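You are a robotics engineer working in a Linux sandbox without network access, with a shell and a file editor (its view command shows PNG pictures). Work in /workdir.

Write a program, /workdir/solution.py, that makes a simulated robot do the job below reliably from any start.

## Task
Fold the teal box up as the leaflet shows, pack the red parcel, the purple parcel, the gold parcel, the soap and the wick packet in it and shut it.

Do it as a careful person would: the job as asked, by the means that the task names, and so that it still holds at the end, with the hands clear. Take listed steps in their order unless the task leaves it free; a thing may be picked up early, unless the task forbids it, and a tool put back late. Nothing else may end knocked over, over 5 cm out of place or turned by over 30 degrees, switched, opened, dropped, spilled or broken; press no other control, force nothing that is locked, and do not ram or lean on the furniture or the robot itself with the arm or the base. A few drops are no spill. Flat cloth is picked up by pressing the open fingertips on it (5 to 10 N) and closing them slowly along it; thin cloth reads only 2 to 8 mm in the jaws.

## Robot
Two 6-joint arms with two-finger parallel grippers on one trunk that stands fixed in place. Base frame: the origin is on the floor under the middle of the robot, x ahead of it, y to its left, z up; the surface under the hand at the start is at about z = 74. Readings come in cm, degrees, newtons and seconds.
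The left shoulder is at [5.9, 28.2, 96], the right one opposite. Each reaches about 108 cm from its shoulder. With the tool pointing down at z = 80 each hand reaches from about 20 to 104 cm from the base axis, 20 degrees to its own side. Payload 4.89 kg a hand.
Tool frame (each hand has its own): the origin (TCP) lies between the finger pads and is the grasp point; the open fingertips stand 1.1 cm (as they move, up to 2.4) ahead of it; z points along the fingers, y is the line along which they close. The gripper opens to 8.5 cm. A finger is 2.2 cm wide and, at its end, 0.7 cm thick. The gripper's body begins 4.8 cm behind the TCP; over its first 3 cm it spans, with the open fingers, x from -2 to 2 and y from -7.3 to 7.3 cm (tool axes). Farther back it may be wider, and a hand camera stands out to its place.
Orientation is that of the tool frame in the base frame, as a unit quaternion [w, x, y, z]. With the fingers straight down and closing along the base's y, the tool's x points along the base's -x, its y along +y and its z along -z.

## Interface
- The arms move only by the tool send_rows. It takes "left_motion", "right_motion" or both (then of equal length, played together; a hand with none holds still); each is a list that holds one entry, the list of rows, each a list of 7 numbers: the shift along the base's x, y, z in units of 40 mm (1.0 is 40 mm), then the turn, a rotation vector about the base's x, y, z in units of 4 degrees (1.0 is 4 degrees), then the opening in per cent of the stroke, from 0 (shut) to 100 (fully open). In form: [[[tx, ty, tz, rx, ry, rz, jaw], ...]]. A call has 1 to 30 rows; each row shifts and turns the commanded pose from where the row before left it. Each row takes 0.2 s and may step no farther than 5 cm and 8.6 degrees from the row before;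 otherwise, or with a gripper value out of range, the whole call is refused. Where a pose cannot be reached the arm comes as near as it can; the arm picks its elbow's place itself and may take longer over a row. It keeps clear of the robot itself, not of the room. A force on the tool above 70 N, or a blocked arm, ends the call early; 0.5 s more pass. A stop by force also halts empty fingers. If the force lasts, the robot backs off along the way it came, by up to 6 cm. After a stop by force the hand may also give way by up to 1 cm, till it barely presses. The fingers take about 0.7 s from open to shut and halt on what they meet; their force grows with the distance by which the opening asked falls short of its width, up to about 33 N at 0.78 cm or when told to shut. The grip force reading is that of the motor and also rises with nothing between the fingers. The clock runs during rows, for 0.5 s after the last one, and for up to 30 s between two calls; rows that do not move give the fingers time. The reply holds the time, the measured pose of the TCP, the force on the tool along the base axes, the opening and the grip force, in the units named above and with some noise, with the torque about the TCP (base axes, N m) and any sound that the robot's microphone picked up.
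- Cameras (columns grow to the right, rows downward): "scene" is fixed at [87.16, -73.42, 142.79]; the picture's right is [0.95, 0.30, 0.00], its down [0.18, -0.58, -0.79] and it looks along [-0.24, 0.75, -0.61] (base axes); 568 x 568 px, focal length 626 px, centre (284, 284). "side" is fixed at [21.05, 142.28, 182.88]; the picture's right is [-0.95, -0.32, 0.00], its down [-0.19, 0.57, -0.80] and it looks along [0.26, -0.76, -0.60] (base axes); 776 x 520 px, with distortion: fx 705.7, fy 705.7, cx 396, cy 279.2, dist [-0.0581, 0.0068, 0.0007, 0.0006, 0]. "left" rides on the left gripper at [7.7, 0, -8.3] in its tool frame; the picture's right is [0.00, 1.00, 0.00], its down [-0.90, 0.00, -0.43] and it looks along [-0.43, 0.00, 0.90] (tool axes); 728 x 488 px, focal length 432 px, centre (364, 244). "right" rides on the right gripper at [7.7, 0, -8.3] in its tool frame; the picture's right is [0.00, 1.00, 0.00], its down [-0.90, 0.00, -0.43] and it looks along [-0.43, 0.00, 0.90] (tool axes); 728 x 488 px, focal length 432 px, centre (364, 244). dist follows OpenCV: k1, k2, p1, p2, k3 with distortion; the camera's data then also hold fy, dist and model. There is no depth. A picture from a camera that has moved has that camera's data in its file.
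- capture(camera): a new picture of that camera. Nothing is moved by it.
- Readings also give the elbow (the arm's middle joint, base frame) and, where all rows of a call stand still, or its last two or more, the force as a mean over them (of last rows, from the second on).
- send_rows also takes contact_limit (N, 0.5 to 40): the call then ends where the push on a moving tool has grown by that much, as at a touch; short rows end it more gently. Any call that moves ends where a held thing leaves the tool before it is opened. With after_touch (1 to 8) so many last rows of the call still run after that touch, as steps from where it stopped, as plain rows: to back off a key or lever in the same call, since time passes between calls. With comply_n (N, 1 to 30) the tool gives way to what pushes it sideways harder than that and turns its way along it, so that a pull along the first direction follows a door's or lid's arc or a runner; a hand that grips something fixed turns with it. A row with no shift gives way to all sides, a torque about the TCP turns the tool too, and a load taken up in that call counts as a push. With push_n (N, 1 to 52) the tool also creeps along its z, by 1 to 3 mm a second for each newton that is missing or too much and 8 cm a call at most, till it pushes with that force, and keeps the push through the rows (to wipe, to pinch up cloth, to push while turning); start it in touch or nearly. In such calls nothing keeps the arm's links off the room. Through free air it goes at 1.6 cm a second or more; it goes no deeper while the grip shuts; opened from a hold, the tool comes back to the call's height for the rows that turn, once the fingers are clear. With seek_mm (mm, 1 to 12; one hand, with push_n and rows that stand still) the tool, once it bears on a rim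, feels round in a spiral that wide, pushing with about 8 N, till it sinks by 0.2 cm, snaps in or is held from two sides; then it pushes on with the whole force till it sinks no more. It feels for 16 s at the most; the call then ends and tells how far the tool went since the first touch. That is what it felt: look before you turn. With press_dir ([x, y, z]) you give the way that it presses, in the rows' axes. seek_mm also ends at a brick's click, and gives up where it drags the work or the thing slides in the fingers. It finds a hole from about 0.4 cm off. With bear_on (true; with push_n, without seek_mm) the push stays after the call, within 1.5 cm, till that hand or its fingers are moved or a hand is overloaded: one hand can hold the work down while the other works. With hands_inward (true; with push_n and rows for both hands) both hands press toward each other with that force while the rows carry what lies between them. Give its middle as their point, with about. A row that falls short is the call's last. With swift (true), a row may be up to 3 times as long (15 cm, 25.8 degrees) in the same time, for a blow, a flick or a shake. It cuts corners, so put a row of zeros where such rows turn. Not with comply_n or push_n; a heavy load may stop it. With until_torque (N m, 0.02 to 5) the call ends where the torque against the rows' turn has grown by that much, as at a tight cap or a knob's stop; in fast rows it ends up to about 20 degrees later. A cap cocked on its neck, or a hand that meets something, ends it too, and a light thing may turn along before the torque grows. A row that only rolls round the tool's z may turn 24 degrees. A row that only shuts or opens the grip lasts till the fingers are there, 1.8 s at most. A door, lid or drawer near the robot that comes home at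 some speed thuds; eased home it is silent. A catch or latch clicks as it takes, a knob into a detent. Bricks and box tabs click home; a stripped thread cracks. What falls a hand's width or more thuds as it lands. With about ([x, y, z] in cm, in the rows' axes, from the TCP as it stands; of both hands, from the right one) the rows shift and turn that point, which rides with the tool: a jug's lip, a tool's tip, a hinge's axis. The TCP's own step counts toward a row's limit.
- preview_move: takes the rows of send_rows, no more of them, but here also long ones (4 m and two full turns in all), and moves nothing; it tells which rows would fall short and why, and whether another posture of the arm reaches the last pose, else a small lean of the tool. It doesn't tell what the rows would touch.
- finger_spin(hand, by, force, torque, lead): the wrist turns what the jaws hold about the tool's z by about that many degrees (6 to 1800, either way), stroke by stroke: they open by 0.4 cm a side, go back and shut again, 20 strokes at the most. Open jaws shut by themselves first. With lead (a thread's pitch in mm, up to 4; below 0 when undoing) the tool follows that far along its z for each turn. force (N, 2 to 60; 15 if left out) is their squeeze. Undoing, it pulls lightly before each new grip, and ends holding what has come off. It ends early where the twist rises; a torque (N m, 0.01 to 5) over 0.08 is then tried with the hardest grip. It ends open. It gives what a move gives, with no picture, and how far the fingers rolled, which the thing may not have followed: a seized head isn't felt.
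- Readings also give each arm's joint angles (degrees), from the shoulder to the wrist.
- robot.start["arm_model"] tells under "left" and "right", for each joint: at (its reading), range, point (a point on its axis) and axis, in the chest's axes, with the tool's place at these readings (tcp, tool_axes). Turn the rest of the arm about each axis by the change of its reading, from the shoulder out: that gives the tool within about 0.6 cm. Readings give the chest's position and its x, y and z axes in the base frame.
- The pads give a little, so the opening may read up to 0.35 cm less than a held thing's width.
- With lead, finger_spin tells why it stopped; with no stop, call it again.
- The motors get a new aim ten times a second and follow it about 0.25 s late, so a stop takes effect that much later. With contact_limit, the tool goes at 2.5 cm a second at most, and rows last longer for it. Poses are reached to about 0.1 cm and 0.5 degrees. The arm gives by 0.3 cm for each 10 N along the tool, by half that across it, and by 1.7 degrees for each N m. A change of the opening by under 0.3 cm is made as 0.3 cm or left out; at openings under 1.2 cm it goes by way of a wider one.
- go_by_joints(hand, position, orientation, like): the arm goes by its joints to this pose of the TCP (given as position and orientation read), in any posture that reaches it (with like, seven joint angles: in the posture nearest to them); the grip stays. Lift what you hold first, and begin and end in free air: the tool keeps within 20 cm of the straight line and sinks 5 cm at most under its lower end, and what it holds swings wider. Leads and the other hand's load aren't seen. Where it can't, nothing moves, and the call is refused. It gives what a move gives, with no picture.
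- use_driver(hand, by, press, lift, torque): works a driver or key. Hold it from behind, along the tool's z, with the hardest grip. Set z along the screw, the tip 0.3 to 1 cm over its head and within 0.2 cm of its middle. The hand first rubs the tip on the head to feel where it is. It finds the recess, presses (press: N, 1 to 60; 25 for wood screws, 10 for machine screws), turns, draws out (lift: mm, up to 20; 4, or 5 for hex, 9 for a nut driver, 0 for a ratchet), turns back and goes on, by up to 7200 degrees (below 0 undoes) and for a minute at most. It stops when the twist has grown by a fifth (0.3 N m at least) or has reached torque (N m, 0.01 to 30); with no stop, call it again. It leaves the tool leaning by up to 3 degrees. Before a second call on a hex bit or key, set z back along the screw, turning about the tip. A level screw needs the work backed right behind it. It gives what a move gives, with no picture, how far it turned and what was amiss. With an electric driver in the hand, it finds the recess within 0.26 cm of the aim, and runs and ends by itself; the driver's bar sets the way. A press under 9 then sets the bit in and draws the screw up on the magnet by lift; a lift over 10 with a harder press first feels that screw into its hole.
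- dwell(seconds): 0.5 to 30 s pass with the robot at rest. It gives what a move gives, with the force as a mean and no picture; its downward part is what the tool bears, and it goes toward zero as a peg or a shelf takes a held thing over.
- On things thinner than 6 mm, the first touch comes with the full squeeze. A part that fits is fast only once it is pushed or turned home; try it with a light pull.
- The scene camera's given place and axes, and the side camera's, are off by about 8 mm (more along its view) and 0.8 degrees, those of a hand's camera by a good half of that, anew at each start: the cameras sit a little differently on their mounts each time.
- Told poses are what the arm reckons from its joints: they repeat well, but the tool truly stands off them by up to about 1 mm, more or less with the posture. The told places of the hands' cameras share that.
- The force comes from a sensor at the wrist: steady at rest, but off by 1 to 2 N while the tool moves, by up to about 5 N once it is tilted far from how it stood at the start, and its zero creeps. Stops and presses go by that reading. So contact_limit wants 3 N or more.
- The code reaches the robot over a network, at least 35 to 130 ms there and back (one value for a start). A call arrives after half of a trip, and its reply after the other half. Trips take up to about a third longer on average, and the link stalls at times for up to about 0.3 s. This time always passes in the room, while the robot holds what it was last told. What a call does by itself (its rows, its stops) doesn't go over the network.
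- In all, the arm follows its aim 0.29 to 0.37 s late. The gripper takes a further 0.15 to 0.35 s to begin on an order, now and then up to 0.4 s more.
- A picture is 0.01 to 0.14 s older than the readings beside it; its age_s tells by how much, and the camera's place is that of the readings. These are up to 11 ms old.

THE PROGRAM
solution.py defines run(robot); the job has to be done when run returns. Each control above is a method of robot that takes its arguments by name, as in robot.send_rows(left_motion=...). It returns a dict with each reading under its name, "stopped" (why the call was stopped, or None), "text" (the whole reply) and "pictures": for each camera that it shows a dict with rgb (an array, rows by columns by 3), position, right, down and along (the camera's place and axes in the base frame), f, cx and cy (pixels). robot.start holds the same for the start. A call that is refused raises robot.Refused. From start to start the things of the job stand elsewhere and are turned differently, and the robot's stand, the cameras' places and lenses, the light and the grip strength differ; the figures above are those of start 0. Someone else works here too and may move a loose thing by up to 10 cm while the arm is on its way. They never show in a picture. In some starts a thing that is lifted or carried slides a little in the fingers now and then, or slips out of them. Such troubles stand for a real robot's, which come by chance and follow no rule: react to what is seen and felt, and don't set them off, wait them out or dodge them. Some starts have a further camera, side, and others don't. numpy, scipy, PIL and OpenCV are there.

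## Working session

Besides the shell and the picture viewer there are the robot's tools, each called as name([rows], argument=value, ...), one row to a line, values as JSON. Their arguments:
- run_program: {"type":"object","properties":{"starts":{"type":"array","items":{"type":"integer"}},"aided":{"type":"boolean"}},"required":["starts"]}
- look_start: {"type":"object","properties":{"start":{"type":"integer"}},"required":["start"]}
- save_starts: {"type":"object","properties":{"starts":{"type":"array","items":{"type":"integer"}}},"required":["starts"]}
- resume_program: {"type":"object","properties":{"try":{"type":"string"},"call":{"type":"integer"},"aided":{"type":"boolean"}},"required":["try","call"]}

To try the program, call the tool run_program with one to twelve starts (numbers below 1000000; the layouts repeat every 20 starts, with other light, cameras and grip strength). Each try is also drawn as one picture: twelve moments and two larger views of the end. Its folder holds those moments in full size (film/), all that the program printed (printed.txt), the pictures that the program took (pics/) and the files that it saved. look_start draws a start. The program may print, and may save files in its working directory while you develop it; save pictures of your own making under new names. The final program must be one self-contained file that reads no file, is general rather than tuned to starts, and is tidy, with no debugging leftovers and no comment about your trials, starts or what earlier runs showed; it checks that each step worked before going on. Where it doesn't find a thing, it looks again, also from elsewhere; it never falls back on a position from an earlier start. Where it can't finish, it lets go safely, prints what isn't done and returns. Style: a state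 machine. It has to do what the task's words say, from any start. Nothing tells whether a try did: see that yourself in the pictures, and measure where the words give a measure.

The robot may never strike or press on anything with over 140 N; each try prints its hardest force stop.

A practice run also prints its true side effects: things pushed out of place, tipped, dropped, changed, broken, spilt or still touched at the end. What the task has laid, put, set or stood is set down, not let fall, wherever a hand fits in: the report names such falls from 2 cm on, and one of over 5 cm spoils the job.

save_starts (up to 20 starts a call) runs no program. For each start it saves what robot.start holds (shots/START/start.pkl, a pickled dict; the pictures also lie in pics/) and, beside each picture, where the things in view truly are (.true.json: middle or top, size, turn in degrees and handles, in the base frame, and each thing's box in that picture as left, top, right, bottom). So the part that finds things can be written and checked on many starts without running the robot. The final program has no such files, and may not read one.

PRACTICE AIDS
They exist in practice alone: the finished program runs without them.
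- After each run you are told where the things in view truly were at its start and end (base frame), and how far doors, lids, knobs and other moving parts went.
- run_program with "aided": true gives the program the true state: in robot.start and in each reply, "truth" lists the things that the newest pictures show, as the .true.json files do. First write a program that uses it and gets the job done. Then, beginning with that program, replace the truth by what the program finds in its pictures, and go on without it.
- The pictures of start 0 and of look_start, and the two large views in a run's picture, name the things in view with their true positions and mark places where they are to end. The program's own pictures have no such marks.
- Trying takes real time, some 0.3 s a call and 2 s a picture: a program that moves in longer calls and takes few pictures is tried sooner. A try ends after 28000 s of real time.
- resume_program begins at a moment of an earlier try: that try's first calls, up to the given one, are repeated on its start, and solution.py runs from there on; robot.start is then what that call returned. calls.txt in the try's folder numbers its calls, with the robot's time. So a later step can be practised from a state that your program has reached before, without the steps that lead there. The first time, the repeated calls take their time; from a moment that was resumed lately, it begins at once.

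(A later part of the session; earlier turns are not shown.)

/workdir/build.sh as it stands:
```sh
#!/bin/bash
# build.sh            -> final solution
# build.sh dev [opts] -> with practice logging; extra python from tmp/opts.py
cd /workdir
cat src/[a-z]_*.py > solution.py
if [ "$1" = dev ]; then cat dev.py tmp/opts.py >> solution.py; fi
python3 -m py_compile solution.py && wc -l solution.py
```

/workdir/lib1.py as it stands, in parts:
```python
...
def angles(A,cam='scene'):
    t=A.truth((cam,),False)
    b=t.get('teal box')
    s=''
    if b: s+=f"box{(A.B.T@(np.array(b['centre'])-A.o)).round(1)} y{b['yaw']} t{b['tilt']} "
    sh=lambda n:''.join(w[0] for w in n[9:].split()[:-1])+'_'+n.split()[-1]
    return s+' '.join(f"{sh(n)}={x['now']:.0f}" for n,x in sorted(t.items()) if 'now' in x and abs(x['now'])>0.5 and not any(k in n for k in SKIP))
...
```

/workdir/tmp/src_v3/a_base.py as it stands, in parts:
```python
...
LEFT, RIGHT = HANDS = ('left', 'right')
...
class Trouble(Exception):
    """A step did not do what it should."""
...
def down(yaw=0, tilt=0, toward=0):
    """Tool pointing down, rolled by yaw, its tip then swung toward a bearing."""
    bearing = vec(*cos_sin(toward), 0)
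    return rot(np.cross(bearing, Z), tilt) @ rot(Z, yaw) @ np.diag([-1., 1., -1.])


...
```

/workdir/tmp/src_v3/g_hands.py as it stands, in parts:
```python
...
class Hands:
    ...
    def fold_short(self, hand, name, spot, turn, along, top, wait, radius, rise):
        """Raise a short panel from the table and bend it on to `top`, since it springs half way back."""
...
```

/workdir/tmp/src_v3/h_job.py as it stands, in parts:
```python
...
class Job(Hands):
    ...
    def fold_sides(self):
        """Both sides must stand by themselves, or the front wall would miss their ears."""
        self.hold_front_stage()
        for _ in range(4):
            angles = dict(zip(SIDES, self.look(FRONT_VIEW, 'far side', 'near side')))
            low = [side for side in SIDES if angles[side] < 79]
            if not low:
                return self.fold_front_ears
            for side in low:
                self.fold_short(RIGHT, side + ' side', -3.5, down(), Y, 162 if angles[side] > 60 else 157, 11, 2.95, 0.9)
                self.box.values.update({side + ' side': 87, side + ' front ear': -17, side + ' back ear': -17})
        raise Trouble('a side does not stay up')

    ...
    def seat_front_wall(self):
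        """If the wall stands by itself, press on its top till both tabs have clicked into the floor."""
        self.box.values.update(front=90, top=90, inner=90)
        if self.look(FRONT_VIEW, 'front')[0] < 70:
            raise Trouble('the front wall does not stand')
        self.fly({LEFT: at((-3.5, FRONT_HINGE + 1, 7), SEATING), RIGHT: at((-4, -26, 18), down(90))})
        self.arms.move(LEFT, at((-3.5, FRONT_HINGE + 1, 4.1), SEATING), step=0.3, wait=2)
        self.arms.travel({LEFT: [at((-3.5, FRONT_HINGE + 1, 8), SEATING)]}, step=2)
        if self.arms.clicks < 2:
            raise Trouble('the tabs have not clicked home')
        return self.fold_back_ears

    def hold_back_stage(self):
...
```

run_program(starts=[140,141,143,148,149,150,151,152], aided=true)

```text
start 140: the program ran to its end; ended at 912 s after 328 calls; force stops 0; side effects: none; picture: runs/064_start140/film.png
truly, at the start (base frame, cm): teal box middle [66.7, -0.2, 74.1], turned 29.0 degrees; red parcel middle [48.6, -34.2, 75.7], turned 106.0 degrees; teal box inside top [66.6, -0.1, 74.3], turned 29.0 degrees; purple parcel middle [81.2, -25.4, 75.7], turned 69.0 degrees; gold parcel middle [57.2, 43.7, 75.7], turned 24.0 degrees; soap middle [57.7, -29.7, 75.5], turned -87.0 degrees; wick packet middle [72.4, 37.7, 75.5], turned 23.0 degrees; teal box lid middle [54.8, 21.4, 74.1], turned to 0.0 degrees (shut 90.0, open 0.0); teal box back wall middle [60.6, 10.8, 74.1], turned to -0.0 degrees (shut 90.0, open 0.0); teal box left lid wing middle [42.7, 15.2, 74.1], turned to 0.0 degrees (shut 90.0, open 0.0); teal box left front ear middle [60.0, -18.4, 74.1], turned to 0.0 degrees (shut 90.0, open 0.0); teal box left back ear middle [47.8, 3.8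, 74.1], turned to 0.0 degrees (shut 90.0, open 0.0); teal box lid flap middle [49.2, 31.7, 74.1], turned to 0.0 degrees (shut 90.0, open 0.0); teal box right lid wing middle [66.6, 28.3, 74.1], turned to 0.0 degrees (shut 90.0, open 0.0); teal box inner wall middle [75.4, -16.2, 74.1], turned to 0.0 degrees (shut 90.0, open 0.0); teal box right back ear middle [73.5, 17.8, 74.1], turned to 0.0 degrees (shut 90.0, open 0.0)
truly, at the end (base frame, cm): teal box middle [63.4, -3.0, 74.1], turned 24.0 degrees; red parcel middle [70.7, -2.2, 76.0], turned 114.0 degrees; teal box inside top [63.3, -2.9, 74.3], turned 24.0 degrees; purple parcel middle [64.3, -5.0, 76.0], turned 114.0 degrees; gold parcel middle [57.9, -7.8, 76.0], turned -67.0 degrees; soap middle [65.1, 4.2, 75.8], turned -157.0 degrees; wick packet middle [57.0, 0.7, 75.8], turned 24.0 degrees; teal box wall top middle [67.3, -12.1, 79.1], turned to 82.3 degrees (shut 90.0, open 0.0); teal box left front ear middle [58.9, -15.7, 76.6], turned to 89.6 degrees (shut 90.0, open 0.0); teal box front wall middle [67.5, -12.4, 76.6], turned to 89.5 degrees (shut 90.0, open 0.0); teal box inner wall middle [67.2, -11.7, 76.7], turned to 96.8 degrees (shut 90.0, open 0.0); teal box lid flap middle [66.9, -11.0, 76.3], turned to 102.5 degrees (shut 90.0, open 0.0); teal box right front ear middle [75.8, -8.4, 76.6], turned to 89.6 degrees (shut 90.0, open 0.0); teal box lid middle [63.2, -2.6, 78.7], turned to 91.5 degrees (shut 90.0, open 0.0); teal box left side middle [52.3, -7.9, 76.6], turned to 89.7 degrees (shut 90.0, open 0.0); teal box left lid wing middle [52.5, -7.6, 76.7], turned to 87.8 degrees (shut 90.0, open 0.0)
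truly, parts that move: teal box lid turns from 90 (shut) to 0 (open) degrees: 0 at the start, -0.2 to 91.5 on the way, 91.5 at the end; teal box back wall turns from 90 (shut) to 0 (open) degrees: -0 at the start, -1.1 to 90.7 on the way, 90.7 at the end; teal box left lid wing turns from 90 (shut) to 0 (open) degrees: 0 at the start, -0.9 to 99.9 on the way, 87.8 at the end; teal box left front ear turns from 90 (shut) to 0 (open) degrees: 0 at the start, -46.9 to 149.6 on the way, 89.6 at the end; teal box left back ear turns from 90 (shut) to 0 (open) degrees: 0 at the start, -46.8 to 165 on the way, 97.1 at the end; teal box lid flap turns from 90 (shut) to 0 (open) degrees: 0 at the start, 0 to 172 on the way, 102.5 at the end; teal box right lid wing turns from 90 (shut) to 0 (open) degrees: 0 at the start, 0 to 171 on the way, 101 at the end; teal box inner wall turns from 90 (shut) to 0 (open) degrees: 0 at the start, 0 to 109.7 on the way, 96.8 at the end
<su0><fosi9>  drag left [-3.99  1.05  0.  ]
[1 1][88 91]<fofrea47>  ear 89  ear 88<rafrwa61>[0]F 10.6 <roinwa72><sefrwa83>[89]    #87 ['heard: click, click']
<fobaea88>  ear 96  ear 98<rabawa109>[0]  look#123 l 62.5 -1.1 28.5 q0.73 [35.] err[ 0.47 -0.65] -0.5 t0 back=30
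<laliop123>[1]<pa131>g 8.2<pa149>g 8.7<pa166>  spot#171 gold False [16.06 42.22] -5 err[4.49 5.96] 1 z75.7
g 7.0<pa187>g 17.9<pa204>g 7.3<folied221>[-1  1 -2][ 42  43 121][ 14  42 123][103  42 124]<brliup276>[1][40]<swli297>[92 24]<tuwi306>z0z1z2z2z2<prli316><chli319>[90 90][88 90]END t912 nwing=88 flap=102 lid=92 top=82 inner=97

start 141: the program ran to its end; ended at 853 s after 304 calls; force stops 0; side effects: none; picture: runs/064_start141/film.png
truly, at the start (base frame, cm): teal box middle [65.1, -3.3, 74.1], turned 1.0 degrees; red parcel middle [58.5, -38.3, 75.7], turned -74.0 degrees; teal box inside top [65.1, -3.1, 74.3], turned 1.0 degrees; purple parcel middle [76.4, -32.8, 75.7], turned -113.0 degrees; gold parcel middle [68.7, 54.3, 75.7], turned -157.0 degrees; soap middle [87.5, -40.4, 75.5], turned 32.0 degrees; wick packet middle [83.3, 38.5, 75.5], turned 47.0 degrees; teal box inner wall middle [65.5, -21.4, 74.1], turned to 0.0 degrees (shut 90.0, open 0.0); teal box wall top middle [65.5, -18.7, 74.1], turned to -0.0 degrees (shut 90.0, open 0.0); teal box left lid wing middle [50.8, 21.5, 74.1], turned to 0.0 degrees (shut 90.0, open 0.0); teal box front wall middle [65.4, -15.9, 74.1], turned to -0.0 degrees (shut 90.0, open 0.0); teal box left back ear middle [50.2, 9.0, 74.1], turned to 0.0 degrees (shut 90.0, open 0.0); teal box lid middle [64.5, 21.5, 74.1], turned to 0.0 degrees (shut 90.0, open 0.0); teal box left front ear middle [50.8, -16.4, 74.1], turned to 0.0 degrees (shut 90.0, open 0.0); teal box back wall middle [64.8, 9.4, 74.1], turned to -0.0 degrees (shut 90.0, open 0.0); teal box right front ear middle [80.0, -15.6, 74.1], turned to 0.0 degrees (shut 90.0, open 0.0)
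truly, at the end (base frame, cm): teal box middle [65.6, -4.9, 74.1], turned -2.0 degrees; red parcel middle [72.5, -7.1, 76.0], turned -92.0 degrees; teal box inside top [65.6, -4.8, 74.3], turned -2.0 degrees; purple parcel middle [65.4, -7.3, 76.0], turned -93.0 degrees; gold parcel middle [58.3, -6.7, 76.0], turned -93.0 degrees; soap middle [70.2, 1.1, 75.8], turned -2.0 degrees; wick packet middle [61.3, 1.2, 75.8], turned -2.0 degrees; teal box wall top middle [65.2, -14.8, 79.1], turned to 84.3 degrees (shut 90.0, open 0.0); teal box left front ear middle [56.0, -14.5, 76.6], turned to 89.6 degrees (shut 90.0, open 0.0); teal box front wall middle [65.2, -15.1, 76.6], turned to 89.4 degrees (shut 90.0, open 0.0); teal box inner wall middle [65.3, -14.4, 76.7], turned to 94.9 degrees (shut 90.0, open 0.0); teal box lid flap middle [65.3, -13.6, 76.6], turned to 102.6 degrees (shut 90.0, open 0.0); teal box right front ear middle [74.5, -15.1, 76.6], turned to 89.6 degrees (shut 90.0, open 0.0); teal box lid middle [65.6, -4.5, 78.8], turned to 90.8 degrees (shut 90.0, open 0.0); teal box left lid wing middle [53.8, -4.4, 76.9], turned to 87.8 degrees (shut 90.0, open 0.0); teal box left side middle [53.4, -4.5, 76.6], turned to 89.5 degrees (shut 90.0, open 0.0)
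truly, parts that move: teal box inner wall turns from 90 (shut) to 0 (open) degrees: 0 at the start, 0 to 108.4 on the way, 94.9 at the end; teal box wall top turns from 90 (shut) to 0 (open) degrees: -0 at the start, -0 to 97.7 on the way, 84.3 at the end; teal box left lid wing turns from 90 (shut) to 0 (open) degrees: 0 at the start, 0 to 102.9 on the way, 87.8 at the end; teal box front wall turns from 90 (shut) to 0 (open) degrees: -0 at the start, -0 to 91.6 on the way, 89.4 at the end; teal box left back ear turns from 90 (shut) to 0 (open) degrees: 0 at the start, -41 to 163.2 on the way, 96.1 at the end; teal box lid turns from 90 (shut) to 0 (open) degrees: 0 at the start, -2.7 to 90.8 on the way, 90.8 at the end; teal box left front ear turns from 90 (shut) to 0 (open) degrees: 0 at the start, -41.1 to 150.9 on the way, 89.6 at the end; teal box back wall turns from 90 (shut) to 0 (open) degrees: -0 at the start, -0.3 to 90.7 on the way, 90.7 at the end
<su0><fosi9>[0 2][87 90]<fofrea40>  ear 88  ear 89<rafrwa54>[1]F 12.3 <roinwa65><sefrwa75>[91]    #79 ['heard: click, click']
<fobaea80>  ear 97  ear 98<rabawa101>[0][31]<laliop117>[0]<pa125>g 8.7<pa143>g 9.6<pa160>g 8.6<pa177>g 18.8<pa194>g 8.6<folied211>[-1  1 -1][102  44 104]<brliup249>[0][36]<swli273>[90 27]<tuwi282>z1z2z3z1z1<prli292><chli295>[90 90][90 90]END t853 nwing=88 flap=103 lid=91 top=84 inner=95

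start 143: the program ran to its end; ended at 842 s after 310 calls; force stops 0; side effects: none; picture: runs/064_start143/film.png
truly, at the start (base frame, cm): teal box middle [65.2, -18.8, 74.1], turned -3.0 degrees; red parcel middle [53.9, -52.8, 75.7], turned 68.0 degrees; teal box inside top [65.2, -18.6, 74.3], turned -3.0 degrees; purple parcel middle [66.2, -48.6, 75.7], turned 27.0 degrees; gold parcel middle [54.7, 26.3, 75.7], turned 5.0 degrees; soap middle [89.0, -38.0, 75.5], turned -102.0 degrees; wick packet middle [69.1, 32.1, 75.5], turned 55.0 degrees; teal box inner wall middle [64.3, -36.9, 74.1], turned to 0.0 degrees (shut 90.0, open 0.0); teal box wall top middle [64.4, -34.2, 74.1], turned to -0.0 degrees (shut 90.0, open 0.0); teal box left front ear middle [50.0, -30.7, 74.1], turned to 0.0 degrees (shut 90.0, open 0.0); teal box front wall middle [64.6, -31.4, 74.1], turned to -0.0 degrees (shut 90.0, open 0.0); teal box left lid wing middle [52.9, 7.0, 74.1], turned to 0.0 degrees (shut 90.0, open 0.0); teal box lid middle [66.5, 5.9, 74.1], turned to 0.0 degrees (shut 90.0, open 0.0); teal box left back ear middle [51.3, -5.4, 74.1], turned to 0.0 degrees (shut 90.0, open 0.0); teal box back wall middle [65.9, -6.2, 74.1], turned to -0.0 degrees (shut 90.0, open 0.0); teal box lid flap middle [67.2, 17.6, 74.1], turned to 0.0 degrees (shut 90.0, open 0.0)
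truly, at the end (base frame, cm): teal box middle [64.2, -19.4, 74.1], turned -4.0 degrees; red parcel middle [70.9, -22.1, 76.0], turned 86.0 degrees; teal box inside top [64.2, -19.2, 74.3], turned -4.0 degrees; purple parcel middle [63.9, -21.8, 76.0], turned 86.0 degrees; gold parcel middle [57.1, -20.8, 76.0], turned 85.0 degrees; soap middle [69.2, -13.6, 75.8], turned 176.0 degrees; wick packet middle [60.2, -13.0, 75.8], turned -4.0 degrees; teal box wall top middle [63.5, -29.2, 79.1], turned to 83.4 degrees (shut 90.0, open 0.0); teal box left front ear middle [54.2, -28.5, 76.6], turned to 89.6 degrees (shut 90.0, open 0.0); teal box front wall middle [63.4, -29.5, 76.6], turned to 89.4 degrees (shut 90.0, open 0.0); teal box inner wall middle [63.5, -28.8, 76.7], turned to 95.7 degrees (shut 90.0, open 0.0); teal box lid flap middle [63.5, -28.1, 76.5], turned to 102.6 degrees (shut 90.0, open 0.0); teal box right front ear middle [72.7, -29.9, 76.6], turned to 89.6 degrees (shut 90.0, open 0.0); teal box lid middle [64.2, -19.0, 78.8], turned to 90.9 degrees (shut 90.0, open 0.0); teal box left lid wing middle [52.4, -18.4, 76.8], turned to 87.8 degrees (shut 90.0, open 0.0); teal box left side middle [52.0, -18.5, 76.6], turned to 89.5 degrees (shut 90.0, open 0.0)
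truly, parts that move: teal box inner wall turns from 90 (shut) to 0 (open) degrees: 0 at the start, 0 to 108.7 on the way, 95.7 at the end; teal box wall top turns from 90 (shut) to 0 (open) degrees: -0 at the start, -0 to 98.4 on the way, 83.4 at the end; teal box left front ear turns from 90 (shut) to 0 (open) degrees: 0 at the start, -49.9 to 149.8 on the way, 89.6 at the end; teal box front wall turns from 90 (shut) to 0 (open) degrees: -0 at the start, -0 to 90.5 on the way, 89.4 at the end; teal box left lid wing turns from 90 (shut) to 0 (open) degrees: 0 at the start, 0 to 97.5 on the way, 87.8 at the end; teal box lid turns from 90 (shut) to 0 (open) degrees: 0 at the start, -2.7 to 90.9 on the way, 90.9 at the end; teal box left back ear turns from 90 (shut) to 0 (open) degrees: 0 at the start, -49.8 to 163.8 on the way, 96.6 at the end; teal box back wall turns from 90 (shut) to 0 (open) degrees: -0 at the start, -0.1 to 90.7 on the way, 90.7 at the end
<su0><fosi9>  drag left [-2.05  0.9   0.  ]
[1 1][86 92]<fofrea47>  ear 88  ear 88<rafrwa61>[1]F 8.1 <roinwa71><sefrwa82>[90]    #86 ['heard: click, click']
<fobaea87>  ear 99  ear 98<rabawa108>[0][31]<laliop122>[0]<pa130>g 6.6<pa148>g 6.2<pa165>  spot#170 gold False [-11.39  43.57] 8 err[2.9  6.11] 3 z75.7
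g 6.2<pa186>g 18.3<pa203>g 4.7<folied220>[ 1  0 -1][100  45 111]<brliup258>[0][36]<swli279>[90 26]<tuwi288>z3z3z3z3<prli298><chli301>[90 90][90 90]END t842 nwing=88 flap=103 lid=91 top=83 inner=96

start 148: the program ran to its end; ended at 846 s after 300 calls; force stops 0; side effects: none; picture: runs/064_start148/film.png
truly, at the start (base frame, cm): teal box middle [68.1, -6.7, 74.1], turned 9.0 degrees; red parcel middle [58.9, -43.1, 75.7], turned 25.0 degrees; teal box inside top [68.1, -6.6, 74.3], turned 9.0 degrees; purple parcel middle [77.7, -46.6, 75.7], turned 28.0 degrees; gold parcel middle [62.3, 40.9, 75.7], turned -58.0 degrees; soap middle [88.9, -39.7, 75.5], turned 145.0 degrees; wick packet middle [88.4, 46.4, 75.5], turned 68.0 degrees; teal box left lid wing middle [50.8, 15.9, 74.1], turned to 0.0 degrees (shut 90.0, open 0.0); teal box left back ear middle [51.8, 3.4, 74.1], turned to 0.0 degrees (shut 90.0, open 0.0); teal box lid middle [64.3, 17.7, 74.1], turned to 0.0 degrees (shut 90.0, open 0.0); teal box back wall middle [66.2, 5.7, 74.1], turned to -0.0 degrees (shut 90.0, open 0.0); teal box lid flap middle [62.6, 29.2, 74.1], turned to 0.0 degrees (shut 90.0, open 0.0); teal box left side middle [53.7, -9.0, 74.1], turned to 0.0 degrees (shut 90.0, open 0.0); teal box right lid wing middle [77.8, 20.1, 74.1], turned to 0.0 degrees (shut 90.0, open 0.0); teal box left front ear middle [55.7, -21.6, 74.1], turned to 0.0 degrees (shut 90.0, open 0.0); teal box right back ear middle [80.6, 7.9, 74.1], turned to 0.0 degrees (shut 90.0, open 0.0)
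truly, at the end (base frame, cm): teal box middle [68.9, -8.3, 74.1], turned 6.0 degrees; red parcel middle [76.1, -9.8, 76.0], turned 96.0 degrees; teal box inside top [68.9, -8.1, 74.3], turned 6.0 degrees; purple parcel middle [69.1, -10.4, 76.0], turned 96.0 degrees; gold parcel middle [62.2, -10.9, 76.0], turned -84.0 degrees; soap middle [72.7, -1.9, 75.8], turned -174.0 degrees; wick packet middle [63.8, -2.7, 75.8], turned 6.0 degrees; teal box wall top middle [70.0, -18.0, 79.1], turned to 83.2 degrees (shut 90.0, open 0.0); teal box left front ear middle [60.8, -19.1, 76.6], turned to 89.6 degrees (shut 90.0, open 0.0); teal box front wall middle [70.0, -18.4, 76.6], turned to 89.5 degrees (shut 90.0, open 0.0); teal box inner wall middle [69.9, -17.7, 76.7], turned to 95.9 degrees (shut 90.0, open 0.0); teal box lid flap middle [69.8, -16.9, 76.5], turned to 102.7 degrees (shut 90.0, open 0.0); teal box right front ear middle [79.2, -17.0, 76.6], turned to 89.6 degrees (shut 90.0, open 0.0); teal box lid middle [68.8, -7.8, 78.7], turned to 91.1 degrees (shut 90.0, open 0.0); teal box left lid wing middle [57.2, -9.4, 76.8], turned to 87.8 degrees (shut 90.0, open 0.0); teal box left side middle [56.8, -9.6, 76.6], turned to 89.6 degrees (shut 90.0, open 0.0)
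truly, parts that move: teal box left lid wing turns from 90 (shut) to 0 (open) degrees: 0 at the start, 0 to 96.1 on the way, 87.8 at the end; teal box left back ear turns from 90 (shut) to 0 (open) degrees: 0 at the start, -48.2 to 164.3 on the way, 96.8 at the end; teal box lid turns from 90 (shut) to 0 (open) degrees: 0 at the start, -2.7 to 91.1 on the way, 91.1 at the end; teal box back wall turns from 90 (shut) to 0 (open) degrees: -0 at the start, -0.2 to 90.7 on the way, 90.7 at the end; teal box lid flap turns from 90 (shut) to 0 (open) degrees: 0 at the start, 0 to 172 on the way, 102.7 at the end; teal box left side turns from 90 (shut) to 0 (open) degrees: 0 at the start, 0 to 151.6 on the way, 89.6 at the end; teal box right lid wing turns from 90 (shut) to 0 (open) degrees: 0 at the start, 0 to 168.6 on the way, 99.6 at the end; teal box left front ear turns from 90 (shut) to 0 (open) degrees: 0 at the start, -48.2 to 150.5 on the way, 89.6 at the end
<su0><fosi9>[1 1][87 92]<fofrea40>  ear 88  ear 88<rafrwa54>[1]F 11.3 <roinwa65><sefrwa75>[90]    #79 ['heard: click, click']
<fobaea80>  ear 97  ear 98<rabawa101>[0][32]<laliop116>[0]<pa124>g 6.3<pa142>g 5.8<pa159>g 6.0<pa176>g 17.6<pa193>g 6.4<folied210>[0 2 3][100  45 121]<brliup248>[0]  look#269 l 68.4 -6.9 7.8 q0.69 [36.] err[ 0.14 -0.22] 0.2 t0 
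<swli269>[91 25]<tuwi278>z2z3z3z5<prli288><chli291>[90 90][88 90]END t846 nwing=88 flap=103 lid=91 top=83 inner=96

start 149: the program ran to its end; ended at 913 s after 336 calls; force stops 0; side effects: none; picture: runs/064_start149/film.png
truly, at the start (base frame, cm): teal box middle [61.0, 1.2, 74.1], turned 6.0 degrees; red parcel middle [62.3, -33.0, 75.7], turned -156.0 degrees; teal box inside top [61.0, 1.4, 74.3], turned 6.0 degrees; purple parcel middle [90.0, -32.2, 75.7], turned -59.0 degrees; gold parcel middle [58.2, 51.7, 75.7], turned -176.0 degrees; soap middle [50.5, -38.0, 75.5], turned -162.0 degrees; wick packet middle [86.0, 41.6, 75.5], turned 153.0 degrees; teal box inner wall middle [62.7, -16.9, 74.1], turned to 0.0 degrees (shut 90.0, open 0.0); teal box right lid wing middle [72.1, 27.5, 74.1], turned to 0.0 degrees (shut 90.0, open 0.0); teal box wall top middle [62.5, -14.1, 74.1], turned to -0.0 degrees (shut 90.0, open 0.0); teal box lid flap middle [57.4, 37.4, 74.1], turned to 0.0 degrees (shut 90.0, open 0.0); teal box lid middle [58.6, 25.8, 74.1], turned to 0.0 degrees (shut 90.0, open 0.0); teal box front wall middle [62.2, -11.4, 74.1], turned to -0.0 degrees (shut 90.0, open 0.0); teal box left front ear middle [47.7, -12.9, 74.1], turned to 0.0 degrees (shut 90.0, open 0.0); teal box right back ear middle [74.3, 15.1, 74.1], turned to 0.0 degrees (shut 90.0, open 0.0); teal box back wall middle [59.7, 13.8, 74.1], turned to -0.0 degrees (shut 90.0, open 0.0)
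truly, at the end (base frame, cm): teal box middle [61.8, -0.5, 74.1], turned 4.0 degrees; red parcel middle [68.9, -2.4, 76.0], turned -86.0 degrees; teal box inside top [61.8, -0.3, 74.3], turned 4.0 degrees; purple parcel middle [62.0, -2.5, 76.0], turned -87.0 degrees; gold parcel middle [54.9, -3.0, 76.0], turned 94.0 degrees; soap middle [66.0, 5.8, 75.8], turned -177.0 degrees; wick packet middle [56.9, 5.0, 75.8], turned -176.0 degrees; teal box wall top middle [62.5, -10.3, 79.1], turned to 84.5 degrees (shut 90.0, open 0.0); teal box left front ear middle [53.2, -10.9, 76.6], turned to 89.6 degrees (shut 90.0, open 0.0); teal box front wall middle [62.5, -10.7, 76.6], turned to 89.4 degrees (shut 90.0, open 0.0); teal box inner wall middle [62.4, -9.9, 76.7], turned to 94.6 degrees (shut 90.0, open 0.0); teal box lid flap middle [62.4, -9.1, 76.4], turned to 102.5 degrees (shut 90.0, open 0.0); teal box right front ear middle [71.7, -9.7, 76.6], turned to 89.6 degrees (shut 90.0, open 0.0); teal box lid middle [61.8, -0.1, 78.7], turned to 91.4 degrees (shut 90.0, open 0.0); teal box left side middle [49.7, -1.3, 76.6], turned to 89.6 degrees (shut 90.0, open 0.0); teal box left lid wing middle [50.1, -1.1, 76.8], turned to 87.8 degrees (shut 90.0, open 0.0)
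truly, parts that move: teal box inner wall turns from 90 (shut) to 0 (open) degrees: 0 at the start, 0 to 108.1 on the way, 94.6 at the end; teal box right lid wing turns from 90 (shut) to 0 (open) degrees: 0 at the start, 0 to 169.9 on the way, 100.4 at the end; teal box wall top turns from 90 (shut) to 0 (open) degrees: -0 at the start, -0 to 97.6 on the way, 84.5 at the end; teal box lid flap turns from 90 (shut) to 0 (open) degrees: 0 at the start, 0 to 172 on the way, 102.5 at the end; teal box lid turns from 90 (shut) to 0 (open) degrees: 0 at the start, -2.7 to 91.4 on the way, 91.4 at the end; teal box front wall turns from 90 (shut) to 0 (open) degrees: -0 at the start, -0 to 91.4 on the way, 89.4 at the end; teal box left front ear turns from 90 (shut) to 0 (open) degrees: 0 at the start, -43.4 to 150.8 on the way, 89.6 at the end; teal box right back ear turns from 90 (shut) to 0 (open) degrees: 0 at the start, -27.1 to 162.2 on the way, 95.7 at the end
<su0><fosi9>[1 2][87 90]<fofrea40>  ear 88  ear 89<rafrwa54>[0]F 14.2 <roinwa65><sefrwa75>[90]    #79 ['heard: click, click']
<fobaea80>  ear 98  ear 98<rabawa101>[0][31]<laliop116>[0]<pa124>g 10.4<pa144>g 9.3<pa161>g 7.0<pa178>!! #187 the soap has left the fingers
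    flap=1 top=84 inner=96
<pa193>g 17.1<pa210><pa216><pa222><pa228>g 9.0<folied245>[-2  0  1][103  44 111]<brliup283>[0][36]<swli305>[90 27]<tuwi314>z3z1z2z2z1<prli324><chli327>[90 90][94 90]END t912 nwing=88 flap=102 lid=91 top=84 inner=95

start 150: the program ran to its end; ended at 841 s after 307 calls; force stops 0; side effects: none; picture: runs/064_start150/film.png
truly, at the start (base frame, cm): teal box middle [73.7, -3.0, 74.1], turned 16.0 degrees; red parcel middle [57.7, -40.6, 75.7], turned -128.0 degrees; teal box inside top [73.7, -2.9, 74.3], turned 16.0 degrees; purple parcel middle [82.1, -36.2, 75.7], turned 82.0 degrees; gold parcel middle [59.3, 46.1, 75.7], turned -11.0 degrees; soap middle [97.5, -24.4, 75.5], turned -169.0 degrees; wick packet middle [82.8, 48.3, 75.5], turned 136.0 degrees; teal box lid flap middle [63.6, 31.9, 74.1], turned to 0.0 degrees (shut 90.0, open 0.0); teal box left lid wing middle [53.6, 17.2, 74.1], turned to 0.0 degrees (shut 90.0, open 0.0); teal box lid middle [66.8, 20.7, 74.1], turned to 0.0 degrees (shut 90.0, open 0.0); teal box left front ear middle [63.3, -19.4, 74.1], turned to 0.0 degrees (shut 90.0, open 0.0); teal box right lid wing middle [79.8, 24.8, 74.1], turned to 0.0 degrees (shut 90.0, open 0.0); teal box back wall middle [70.2, 9.1, 74.1], turned to -0.0 degrees (shut 90.0, open 0.0); teal box left back ear middle [56.2, 4.9, 74.1], turned to 0.0 degrees (shut 90.0, open 0.0); teal box left side middle [59.7, -7.1, 74.1], turned to 0.0 degrees (shut 90.0, open 0.0); teal box right back ear middle [84.2, 13.1, 74.1], turned to 0.0 degrees (shut 90.0, open 0.0)
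truly, at the end (base frame, cm): teal box middle [69.6, -7.6, 74.1], turned 16.0 degrees; red parcel middle [77.0, -7.9, 76.0], turned -74.0 degrees; teal box inside top [69.6, -7.4, 74.3], turned 16.0 degrees; purple parcel middle [70.4, -9.7, 76.0], turned 106.0 degrees; gold parcel middle [63.6, -11.5, 76.0], turned -75.0 degrees; soap middle [72.5, -0.8, 75.8], turned -164.0 degrees; wick packet middle [63.9, -3.1, 75.8], turned -164.0 degrees; teal box wall top middle [72.3, -17.1, 79.1], turned to 82.6 degrees (shut 90.0, open 0.0); teal box left front ear middle [63.5, -19.6, 76.6], turned to 89.6 degrees (shut 90.0, open 0.0); teal box front wall middle [72.4, -17.4, 76.6], turned to 89.5 degrees (shut 90.0, open 0.0); teal box inner wall middle [72.2, -16.7, 76.7], turned to 96.5 degrees (shut 90.0, open 0.0); teal box lid flap middle [72.0, -15.9, 76.4], turned to 102.5 degrees (shut 90.0, open 0.0); teal box right front ear middle [81.2, -14.5, 76.6], turned to 89.6 degrees (shut 90.0, open 0.0); teal box lid middle [69.5, -7.2, 78.7], turned to 91.3 degrees (shut 90.0, open 0.0); teal box left lid wing middle [58.3, -10.6, 76.8], turned to 87.8 degrees (shut 90.0, open 0.0); teal box left side middle [57.9, -10.9, 76.6], turned to 89.6 degrees (shut 90.0, open 0.0)
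truly, parts that move: teal box lid flap turns from 90 (shut) to 0 (open) degrees: 0 at the start, 0 to 172 on the way, 102.5 at the end; teal box left lid wing turns from 90 (shut) to 0 (open) degrees: 0 at the start, 0 to 100.5 on the way, 87.8 at the end; teal box lid turns from 90 (shut) to 0 (open) degrees: 0 at the start, -2.7 to 91.3 on the way, 91.3 at the end; teal box left front ear turns from 90 (shut) to 0 (open) degrees: 0 at the start, -46 to 147.9 on the way, 89.6 at the end; teal box right lid wing turns from 90 (shut) to 0 (open) degrees: 0 at the start, 0 to 170.4 on the way, 100.6 at the end; teal box back wall turns from 90 (shut) to 0 (open) degrees: -0 at the start, -1 to 90.7 on the way, 90.7 at the end; teal box left back ear turns from 90 (shut) to 0 (open) degrees: 0 at the start, -45.9 to 165.2 on the way, 97.4 at the end; teal box left side turns from 90 (shut) to 0 (open) degrees: 0 at the start, 0 to 151 on the way, 89.6 at the end
<su0><fosi9>  drag left [-6.6  -1.19  0.  ]
[0 0]  edge 0.16
[88 91]<fofrea47>  ear 88  ear 87<rafrwa61>[0]F 13.3 <roinwa72><sefrwa83>[90]    #87 ['heard: click, click']
<fobaea88>  ear 96  ear 98<rabawa109>[0][32]<laliop123>[0]<pa131>g 11.8<pa149>g 10.2<pa166>g 11.9<pa183>g 22.0<pa200>g 9.7<folied217>[ 1  1 -1][102  43 106]<brliup254>[0][36]<swli276>[92 25]<tuwi285>z1z2z2z3<prli295><chli298>[90 90][87 90]END t841 nwing=88 flap=102 lid=91 top=83 inner=96

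start 151: the program ran to its end; ended at 893 s after 309 calls; force stops 0; side effects: none; picture: runs/064_start151/film.png
truly, at the start (base frame, cm): teal box middle [73.5, 5.8, 74.1], turned -15.0 degrees; red parcel middle [57.8, -21.2, 75.7], turned 82.0 degrees; teal box inside top [73.5, 6.0, 74.3], turned -15.0 degrees; purple parcel middle [71.1, -31.4, 75.7], turned 120.0 degrees; gold parcel middle [57.7, 45.6, 75.7], turned -87.0 degrees; soap middle [85.6, -20.1, 75.5], turned -134.0 degrees; wick packet middle [76.6, 54.4, 75.5], turned -119.0 degrees; teal box inner wall middle [68.8, -11.7, 74.1], turned to 0.0 degrees (shut 90.0, open 0.0); teal box wall top middle [69.5, -9.1, 74.1], turned to -0.0 degrees (shut 90.0, open 0.0); teal box left lid wing middle [66.7, 33.5, 74.1], turned to 0.0 degrees (shut 90.0, open 0.0); teal box front wall middle [70.2, -6.4, 74.1], turned to -0.0 degrees (shut 90.0, open 0.0); teal box left back ear middle [62.5, 21.7, 74.1], turned to 0.0 degrees (shut 90.0, open 0.0); teal box right front ear middle [84.3, -10.2, 74.1], turned to 0.0 degrees (shut 90.0, open 0.0); teal box left front ear middle [56.1, -2.8, 74.1], turned to 0.0 degrees (shut 90.0, open 0.0); teal box lid middle [79.8, 29.7, 74.1], turned to 0.0 degrees (shut 90.0, open 0.0); teal box back wall middle [76.7, 18.0, 74.1], turned to -0.0 degrees (shut 90.0, open 0.0)
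truly, at the end (base frame, cm): teal box middle [69.4, 3.4, 74.1], turned -16.0 degrees; teal box inside top [69.5, 3.6, 74.3], turned -16.0 degrees; purple parcel middle [68.7, 1.5, 76.0], turned 73.0 degrees; gold parcel middle [62.1, 3.4, 76.0], turned -107.0 degrees; soap middle [75.4, 7.9, 75.8], turned 163.0 degrees; wick packet middle [66.8, 10.6, 75.8], turned 163.0 degrees; teal box wall top middle [66.6, -6.0, 79.1], turned to 82.2 degrees (shut 90.0, open 0.0); teal box left front ear middle [57.8, -3.4, 76.6], turned to 89.6 degrees (shut 90.0, open 0.0); teal box front wall middle [66.5, -6.4, 76.6], turned to 89.5 degrees (shut 90.0, open 0.0); teal box inner wall middle [66.7, -5.7, 76.7], turned to 96.9 degrees (shut 90.0, open 0.0); teal box lid flap middle [67.0, -4.9, 76.4], turned to 102.7 degrees (shut 90.0, open 0.0); teal box right front ear middle [75.5, -8.7, 76.6], turned to 89.6 degrees (shut 90.0, open 0.0); teal box lid middle [69.5, 3.8, 78.7], turned to 91.3 degrees (shut 90.0, open 0.0); teal box left lid wing middle [58.2, 6.9, 76.8], turned to 87.8 degrees (shut 90.0, open 0.0); teal box left side middle [57.7, 6.9, 76.6], turned to 89.6 degrees (shut 90.0, open 0.0); teal box right lid wing middle [80.4, 0.3, 76.8], turned to 100.0 degrees (shut 90.0, open 0.0)
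truly, parts that move: teal box inner wall turns from 90 (shut) to 0 (open) degrees: 0 at the start, 0 to 107.3 on the way, 96.9 at the end; teal box wall top turns from 90 (shut) to 0 (open) degrees: -0 at the start, -0 to 98.3 on the way, 82.2 at the end; teal box left lid wing turns from 90 (shut) to 0 (open) degrees: 0 at the start, 0 to 101.8 on the way, 87.8 at the end; teal box front wall turns from 90 (shut) to 0 (open) degrees: -0 at the start, -0 to 91.7 on the way, 89.5 at the end; teal box left back ear turns from 90 (shut) to 0 (open) degrees: 0 at the start, -45.5 to 163 on the way, 96.2 at the end; teal box right front ear turns from 90 (shut) to 0 (open) degrees: 0 at the start, -34.2 to 150 on the way, 89.6 at the end; teal box left front ear turns from 90 (shut) to 0 (open) degrees: 0 at the start, -45.5 to 150.7 on the way, 89.6 at the end; teal box lid turns from 90 (shut) to 0 (open) degrees: 0 at the start, -2.7 to 91.3 on the way, 91.3 at the end
<su0><fosi9>  drag left [-3.61 -1.99  0.  ]
[1 1][88 90]<fofrea47>  ear 88  ear 88<rafrwa61>[0]F 13.9 <roinwa72><sefrwa83>[116]    #87 ['heard: click, click']
<fobaea88>  ear 98  ear 98<rabawa109>[-1][31]<laliop123>[0]<pa131>g 5.9<pa150>g 4.9<pa167>g 6.2<pa184>g 18.2<pa201>g 5.4<folied218>[-2 -2 -1][100  50 111]<brliup256>[0][37]<swli278>[91 25]<tuwi287>z-1z-2z-1z1<prli297><chli300>[95 90][96 89]END t893 fwing=100 nwing=88 flap=103 lid=91 top=82 inner=97

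start 152: the program ran to its end; ended at 819 s after 306 calls; force stops 0; side effects: none; picture: runs/064_start152/film.png
truly, at the start (base frame, cm): teal box middle [69.1, 0.7, 74.1], turned 5.0 degrees; red parcel middle [55.5, -41.0, 75.7], turned -162.0 degrees; teal box inside top [69.1, 0.8, 74.3], turned 5.0 degrees; purple parcel middle [78.3, -39.0, 75.7], turned 39.0 degrees; gold parcel middle [72.1, 55.5, 75.7], turned 20.0 degrees; soap middle [66.2, -27.3, 75.5], turned -39.0 degrees; wick packet middle [82.0, 44.7, 75.5], turned -23.0 degrees; teal box left front ear middle [55.8, -13.4, 74.1], turned to 0.0 degrees (shut 90.0, open 0.0); teal box inner wall middle [70.8, -17.4, 74.1], turned to 0.0 degrees (shut 90.0, open 0.0); teal box wall top middle [70.6, -14.7, 74.1], turned to -0.0 degrees (shut 90.0, open 0.0); teal box front wall middle [70.3, -11.9, 74.1], turned to -0.0 degrees (shut 90.0, open 0.0); teal box left lid wing middle [53.2, 24.3, 74.1], turned to 0.0 degrees (shut 90.0, open 0.0); teal box left back ear middle [53.4, 11.8, 74.1], turned to 0.0 degrees (shut 90.0, open 0.0); teal box lid middle [66.8, 25.3, 74.1], turned to 0.0 degrees (shut 90.0, open 0.0); teal box back wall middle [67.9, 13.2, 74.1], turned to -0.0 degrees (shut 90.0, open 0.0); teal box left side middle [54.5, -0.7, 74.1], turned to 0.0 degrees (shut 90.0, open 0.0)
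truly, at the end (base frame, cm): teal box middle [66.7, -1.1, 74.1], turned 2.0 degrees; red parcel middle [73.8, -2.9, 76.0], turned -88.0 degrees; purple parcel middle [66.9, -3.2, 76.0], turned 92.0 degrees; gold parcel middle [60.0, -3.3, 76.0], turned 92.0 degrees; soap middle [71.1, 5.0, 75.8], turned 2.0 degrees; wick packet middle [62.1, 4.8, 75.8], turned 2.0 degrees; teal box wall top middle [67.1, -10.9, 79.1], turned to 82.5 degrees (shut 90.0, open 0.0); teal box left front ear middle [57.8, -11.2, 76.6], turned to 89.6 degrees (shut 90.0, open 0.0); teal box front wall middle [67.1, -11.2, 76.6], turned to 89.5 degrees (shut 90.0, open 0.0); teal box inner wall middle [67.1, -10.5, 76.7], turned to 96.6 degrees (shut 90.0, open 0.0); teal box lid flap middle [67.0, -9.8, 76.6], turned to 102.5 degrees (shut 90.0, open 0.0); teal box right front ear middle [76.3, -10.6, 76.6], turned to 89.6 degrees (shut 90.0, open 0.0); teal box lid middle [66.7, -0.6, 78.8], turned to 90.8 degrees (shut 90.0, open 0.0); teal box left lid wing middle [54.9, -1.3, 76.9], turned to 87.8 degrees (shut 90.0, open 0.0); teal box left side middle [54.6, -1.5, 76.6], turned to 89.5 degrees (shut 90.0, open 0.0); teal box right lid wing middle [78.1, -0.5, 76.9], turned to 99.5 degrees (shut 90.0, open 0.0)
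truly, parts that move: teal box left front ear turns from 90 (shut) to 0 (open) degrees: 0 at the start, -53.9 to 149.7 on the way, 89.6 at the end; teal box inner wall turns from 90 (shut) to 0 (open) degrees: 0 at the start, 0 to 108.5 on the way, 96.6 at the end; teal box wall top turns from 90 (shut) to 0 (open) degrees: -0 at the start, -0 to 97.6 on the way, 82.5 at the end; teal box front wall turns from 90 (shut) to 0 (open) degrees: -0 at the start, -0 to 90.5 on the way, 89.5 at the end; teal box left lid wing turns from 90 (shut) to 0 (open) degrees: 0 at the start, 0 to 100.5 on the way, 87.8 at the end; teal box left back ear turns from 90 (shut) to 0 (open) degrees: 0 at the start, -53.8 to 163.8 on the way, 96.5 at the end; teal box lid turns from 90 (shut) to 0 (open) degrees: 0 at the start, -2.7 to 90.8 on the way, 90.8 at the end; teal box back wall turns from 90 (shut) to 0 (open) degrees: -0 at the start, -0.4 to 90.7 on the way, 90.7 at the end
<su0><fosi9>  drag left [-2.99  0.29  0.  ]
[0 1][88 92]<fofrea47>  ear 87  ear 88<rafrwa61>[0]F 7.8 <roinwa72><sefrwa82>[90]    #86 ['heard: click, click']
<fobaea87>  ear 97  ear 98<rabawa108>[0][31]<laliop123>[0]<pa131>g 11.2<pa149>g 10.7<pa166>g 10.8<pa183>g 15.9<pa200>g 7.8<folied217>[ 0  0 -2][ 99  48 104]<brliup254>[0][36]<swli275>[92 26]<tuwi284>z2z3z4z4<prli294><chli297>[90 90][94 90]END t819 fwing=100 nwing=88 flap=102 lid=91 top=82 inner=97
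```

```bash
cd /workdir; ls runs/064_start140/pics | tr '\n' ' ' | sed 's/\.json//g' | tr ' ' '\n' | grep png | tail -22 | tr '\n' ' '; sed -n '220,280p' runs/064_start140/calls.txt | cut -c1-110; cat tools.py
```

```text
227_right.png 230_right.png 232_right.png 242_right.png 245_right.png 248_left.png 250_left.png 260_left.png 263_right.png 266_right.png 273_left.png 303_left.png 311_left.png 323_left.png 327_right.png 333_left.png 345_left.png 353_right.png 355_right.png 373_right.png 375_right.png 379_scene.png 220 564.6 s send_rows
221 564.8 s capture
222 566.8 s send_rows
223 568.5 s send_rows
224 568.6 s capture
225 573.3 s send_rows
226 577.0 s send_rows
227 579.1 s send_rows
228 580.9 s send_rows
229 585.0 s send_rows
230 585.1 s capture
231 590.1 s send_rows
232 593.3 s send_rows
233 595.8 s send_rows
234 597.7 s send_rows
235 599.4 s send_rows
236 606.1 s send_rows
237 611.7 s send_rows
238 615.2 s send_rows
239 619.1 s send_rows
240 621.4 s send_rows
241 624.1 s send_rows
242 626.1 s send_rows
243 627.8 s send_rows
244 631.9 s send_rows
245 633.0 s send_rows
246 635.3 s send_rows
247 640.5 s send_rows
248 642.8 s send_rows
249 645.3 s send_rows
250 647.2 s send_rows
251 648.9 s send_rows
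252 653.6 s send_rows
253 660.4 s send_rows
254 664.2 s send_rows
255 665.5 s send_rows
256 668.4 s send_rows
257 670.7 s send_rows
258 670.8 s capture
259 675.6 s send_rows
260 678.1 s send_rows
261 684.9 s send_rows
262 689.6 s send_rows
263 693.1 s send_rows
264 697.2 s send_rows
265 697.3 s capture
266 702.5 s send_rows
267 704.8 s send_rows
268 707.3 s send_rows
269 709.2 s send_rows
270 710.9 s send_rows
271 717.6 s send_rows
272 723.2 s send_rows
273 724.8 s send_rows
274 727.3 s send_rows
275 731.5 s send_rows
276 731.5 s capture
277 736.7 s send_rows
278 738.4 s send_rows
279 742.9 s send_rows
280 743.0 s capture
import numpy as np, cv2, json, glob, sys
def load(f):
    c = json.load(open(f[:-4]+'.json'))
    for k in ('position','right','down','along','dist'):
        if k in c: c[k]=np.array(c[k],float)
    c['rgb']=cv2.imread(f)[:,:,::-1].copy()
    return c
def project(c,P):
    d=P-c['position']; z=d@c['along']; x=d@c['right']/z; y=d@c['down']/z
    if 'dist' in c:
        k1,k2,p1,p2,k3=c['dist']; r2=x*x+y*y; g=1+k1*r2+k2*r2**2+k3*r2**3
        x,y=x*g+2*p1*x*y+p2*(r2+2*x*x), y*g+p1*(r2+2*y*y)+2*p2*x*y
    return np.stack([c['cx']+c['f']*x, c['cy']+c.get('fy',c['f'])*y],-1)
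def ortho(c,o,yaw,ur,vr,z,res=0.05):
    u=np.arange(ur[0],ur[1],res); v=np.arange(vr[1],vr[0],-res)
    U,V=np.meshgrid(u,v); a=np.radians(yaw)
    P=np.stack([o[0]+U*np.cos(a)-V*np.sin(a),o[1]+U*np.sin(a)+V*np.cos(a),np.full_like(U,z)],-1)
    q=project(c,P).astype(np.float32)-0.5
    return cv2.remap(c['rgb'],q[...,0],q[...,1],cv2.INTER_CUBIC)
def grid(im,ur,vr,res,step=2):
    im=im.copy()
    for u in np.arange(np.ceil(ur[0]/step)*step,ur[1],step):
        x=int(round((u-ur[0])/res)); im[:12,x]=255; cv2.putText(im,str(int(u)),(x+2,24),0,0.4,(255,0,0),1)
    for v in np.arange(np.ceil(vr[0]/step)*step,vr[1],step):
        y=min(im.shape[0]-1,int(round((vr[1]-v)/res))); im[y,:12]=255; cv2.putText(im,str(int(v)),(14,y+4),0,0.4,(255,0,0),1)
    return im
def sheet(files,out,cols=2,scale=1.0,size=None):
    ims=[cv2.imread(f) for f in files]
    H=max(i.shape[0] for i in ims); W=max(i.shape[1] for i in ims)
    t=[]
    for f,i in zip(files,ims):
        p=np.zeros((H,W,3),np.uint8); p[:i.shape[0],:i.shape[1]]=i
        p=cv2.resize(p,None,fx=scale,fy=scale,interpolation=cv2.INTER_AREA if scale<1 else cv2.INTER_CUBIC)
        cv2.putText(p,f.split('/')[-1][:-4],(4,16),0,0.55,(0,0,255),2); t.append(p)
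    while len(t)%cols: t.append(np.zeros_like(t[0]))
    cv2.imwrite(out,np.vstack([np.hstack(t[i:i+cols]) for i in range(0,len(t),cols)]))
if __name__=='__main__':
    # tools.py run cols scale pattern...
    run=sorted(glob.glob(f'runs/{sys.argv[1]}*'))[-1] if sys.argv[1]!='last' else sorted(glob.glob('runs/*'))[-1]
    fs=[]
    for p in sys.argv[4:]: fs+=sorted(f for f in glob.glob(f'{run}/pics/{p}.png') if '/000_' not in f)
    print(run,[f.split('/')[-1] for f in fs])
    sheet(fs,'tmp/s.png',int(sys.argv[2]),float(sys.argv[3]))
```

```bash
cd /workdir; python3 tools.py 064_start140 2 0.75 '273_left' '303_left' '311_left' '323_left'
```

```text
runs/064_start140 ['273_left.png', '303_left.png', '311_left.png', '323_left.png']
```

View /workdir/tmp/s.png

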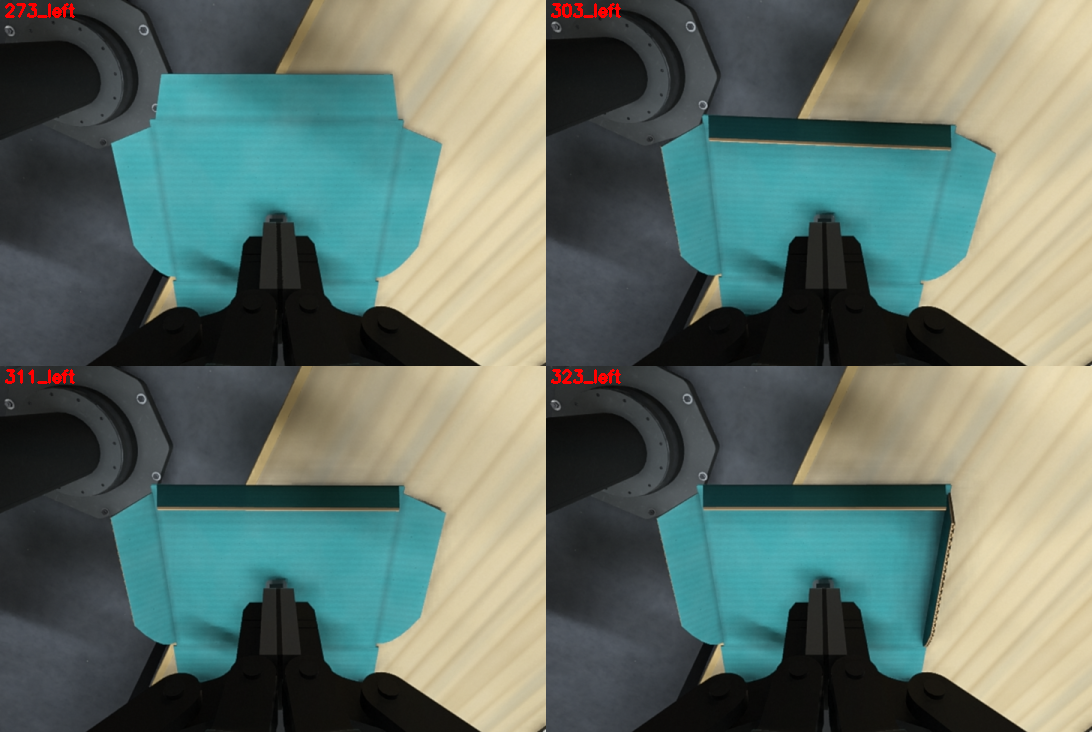

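```bash
cd /workdir; python3 - <<'EOF'
p='src/h_job.py'; s=open(p).read()
s=s.replace("""                self.fold_short(RIGHT, side + ' side', -3.5, down(), Y, 162 if angles[side] > 60 else 157, 11, 2.95, 0.9)
""","""                top = 162 if angles[side] > 60 else 157
                self.fold_short(RIGHT, side + ' side', -3.5, down(), Y, top, 11, 2.95, 0.9)
""")
s=s.replace("""            raise Trouble('the tabs have not clicked home')
""","""            raise Trouble('the tabs have not clicked home')
        self.box.values['front'] = 90
""")
open(p,'w').write(s)
EOF
./build.sh dev; cp -r src tmp/src_v4
```

```text
1531 solution.py
```

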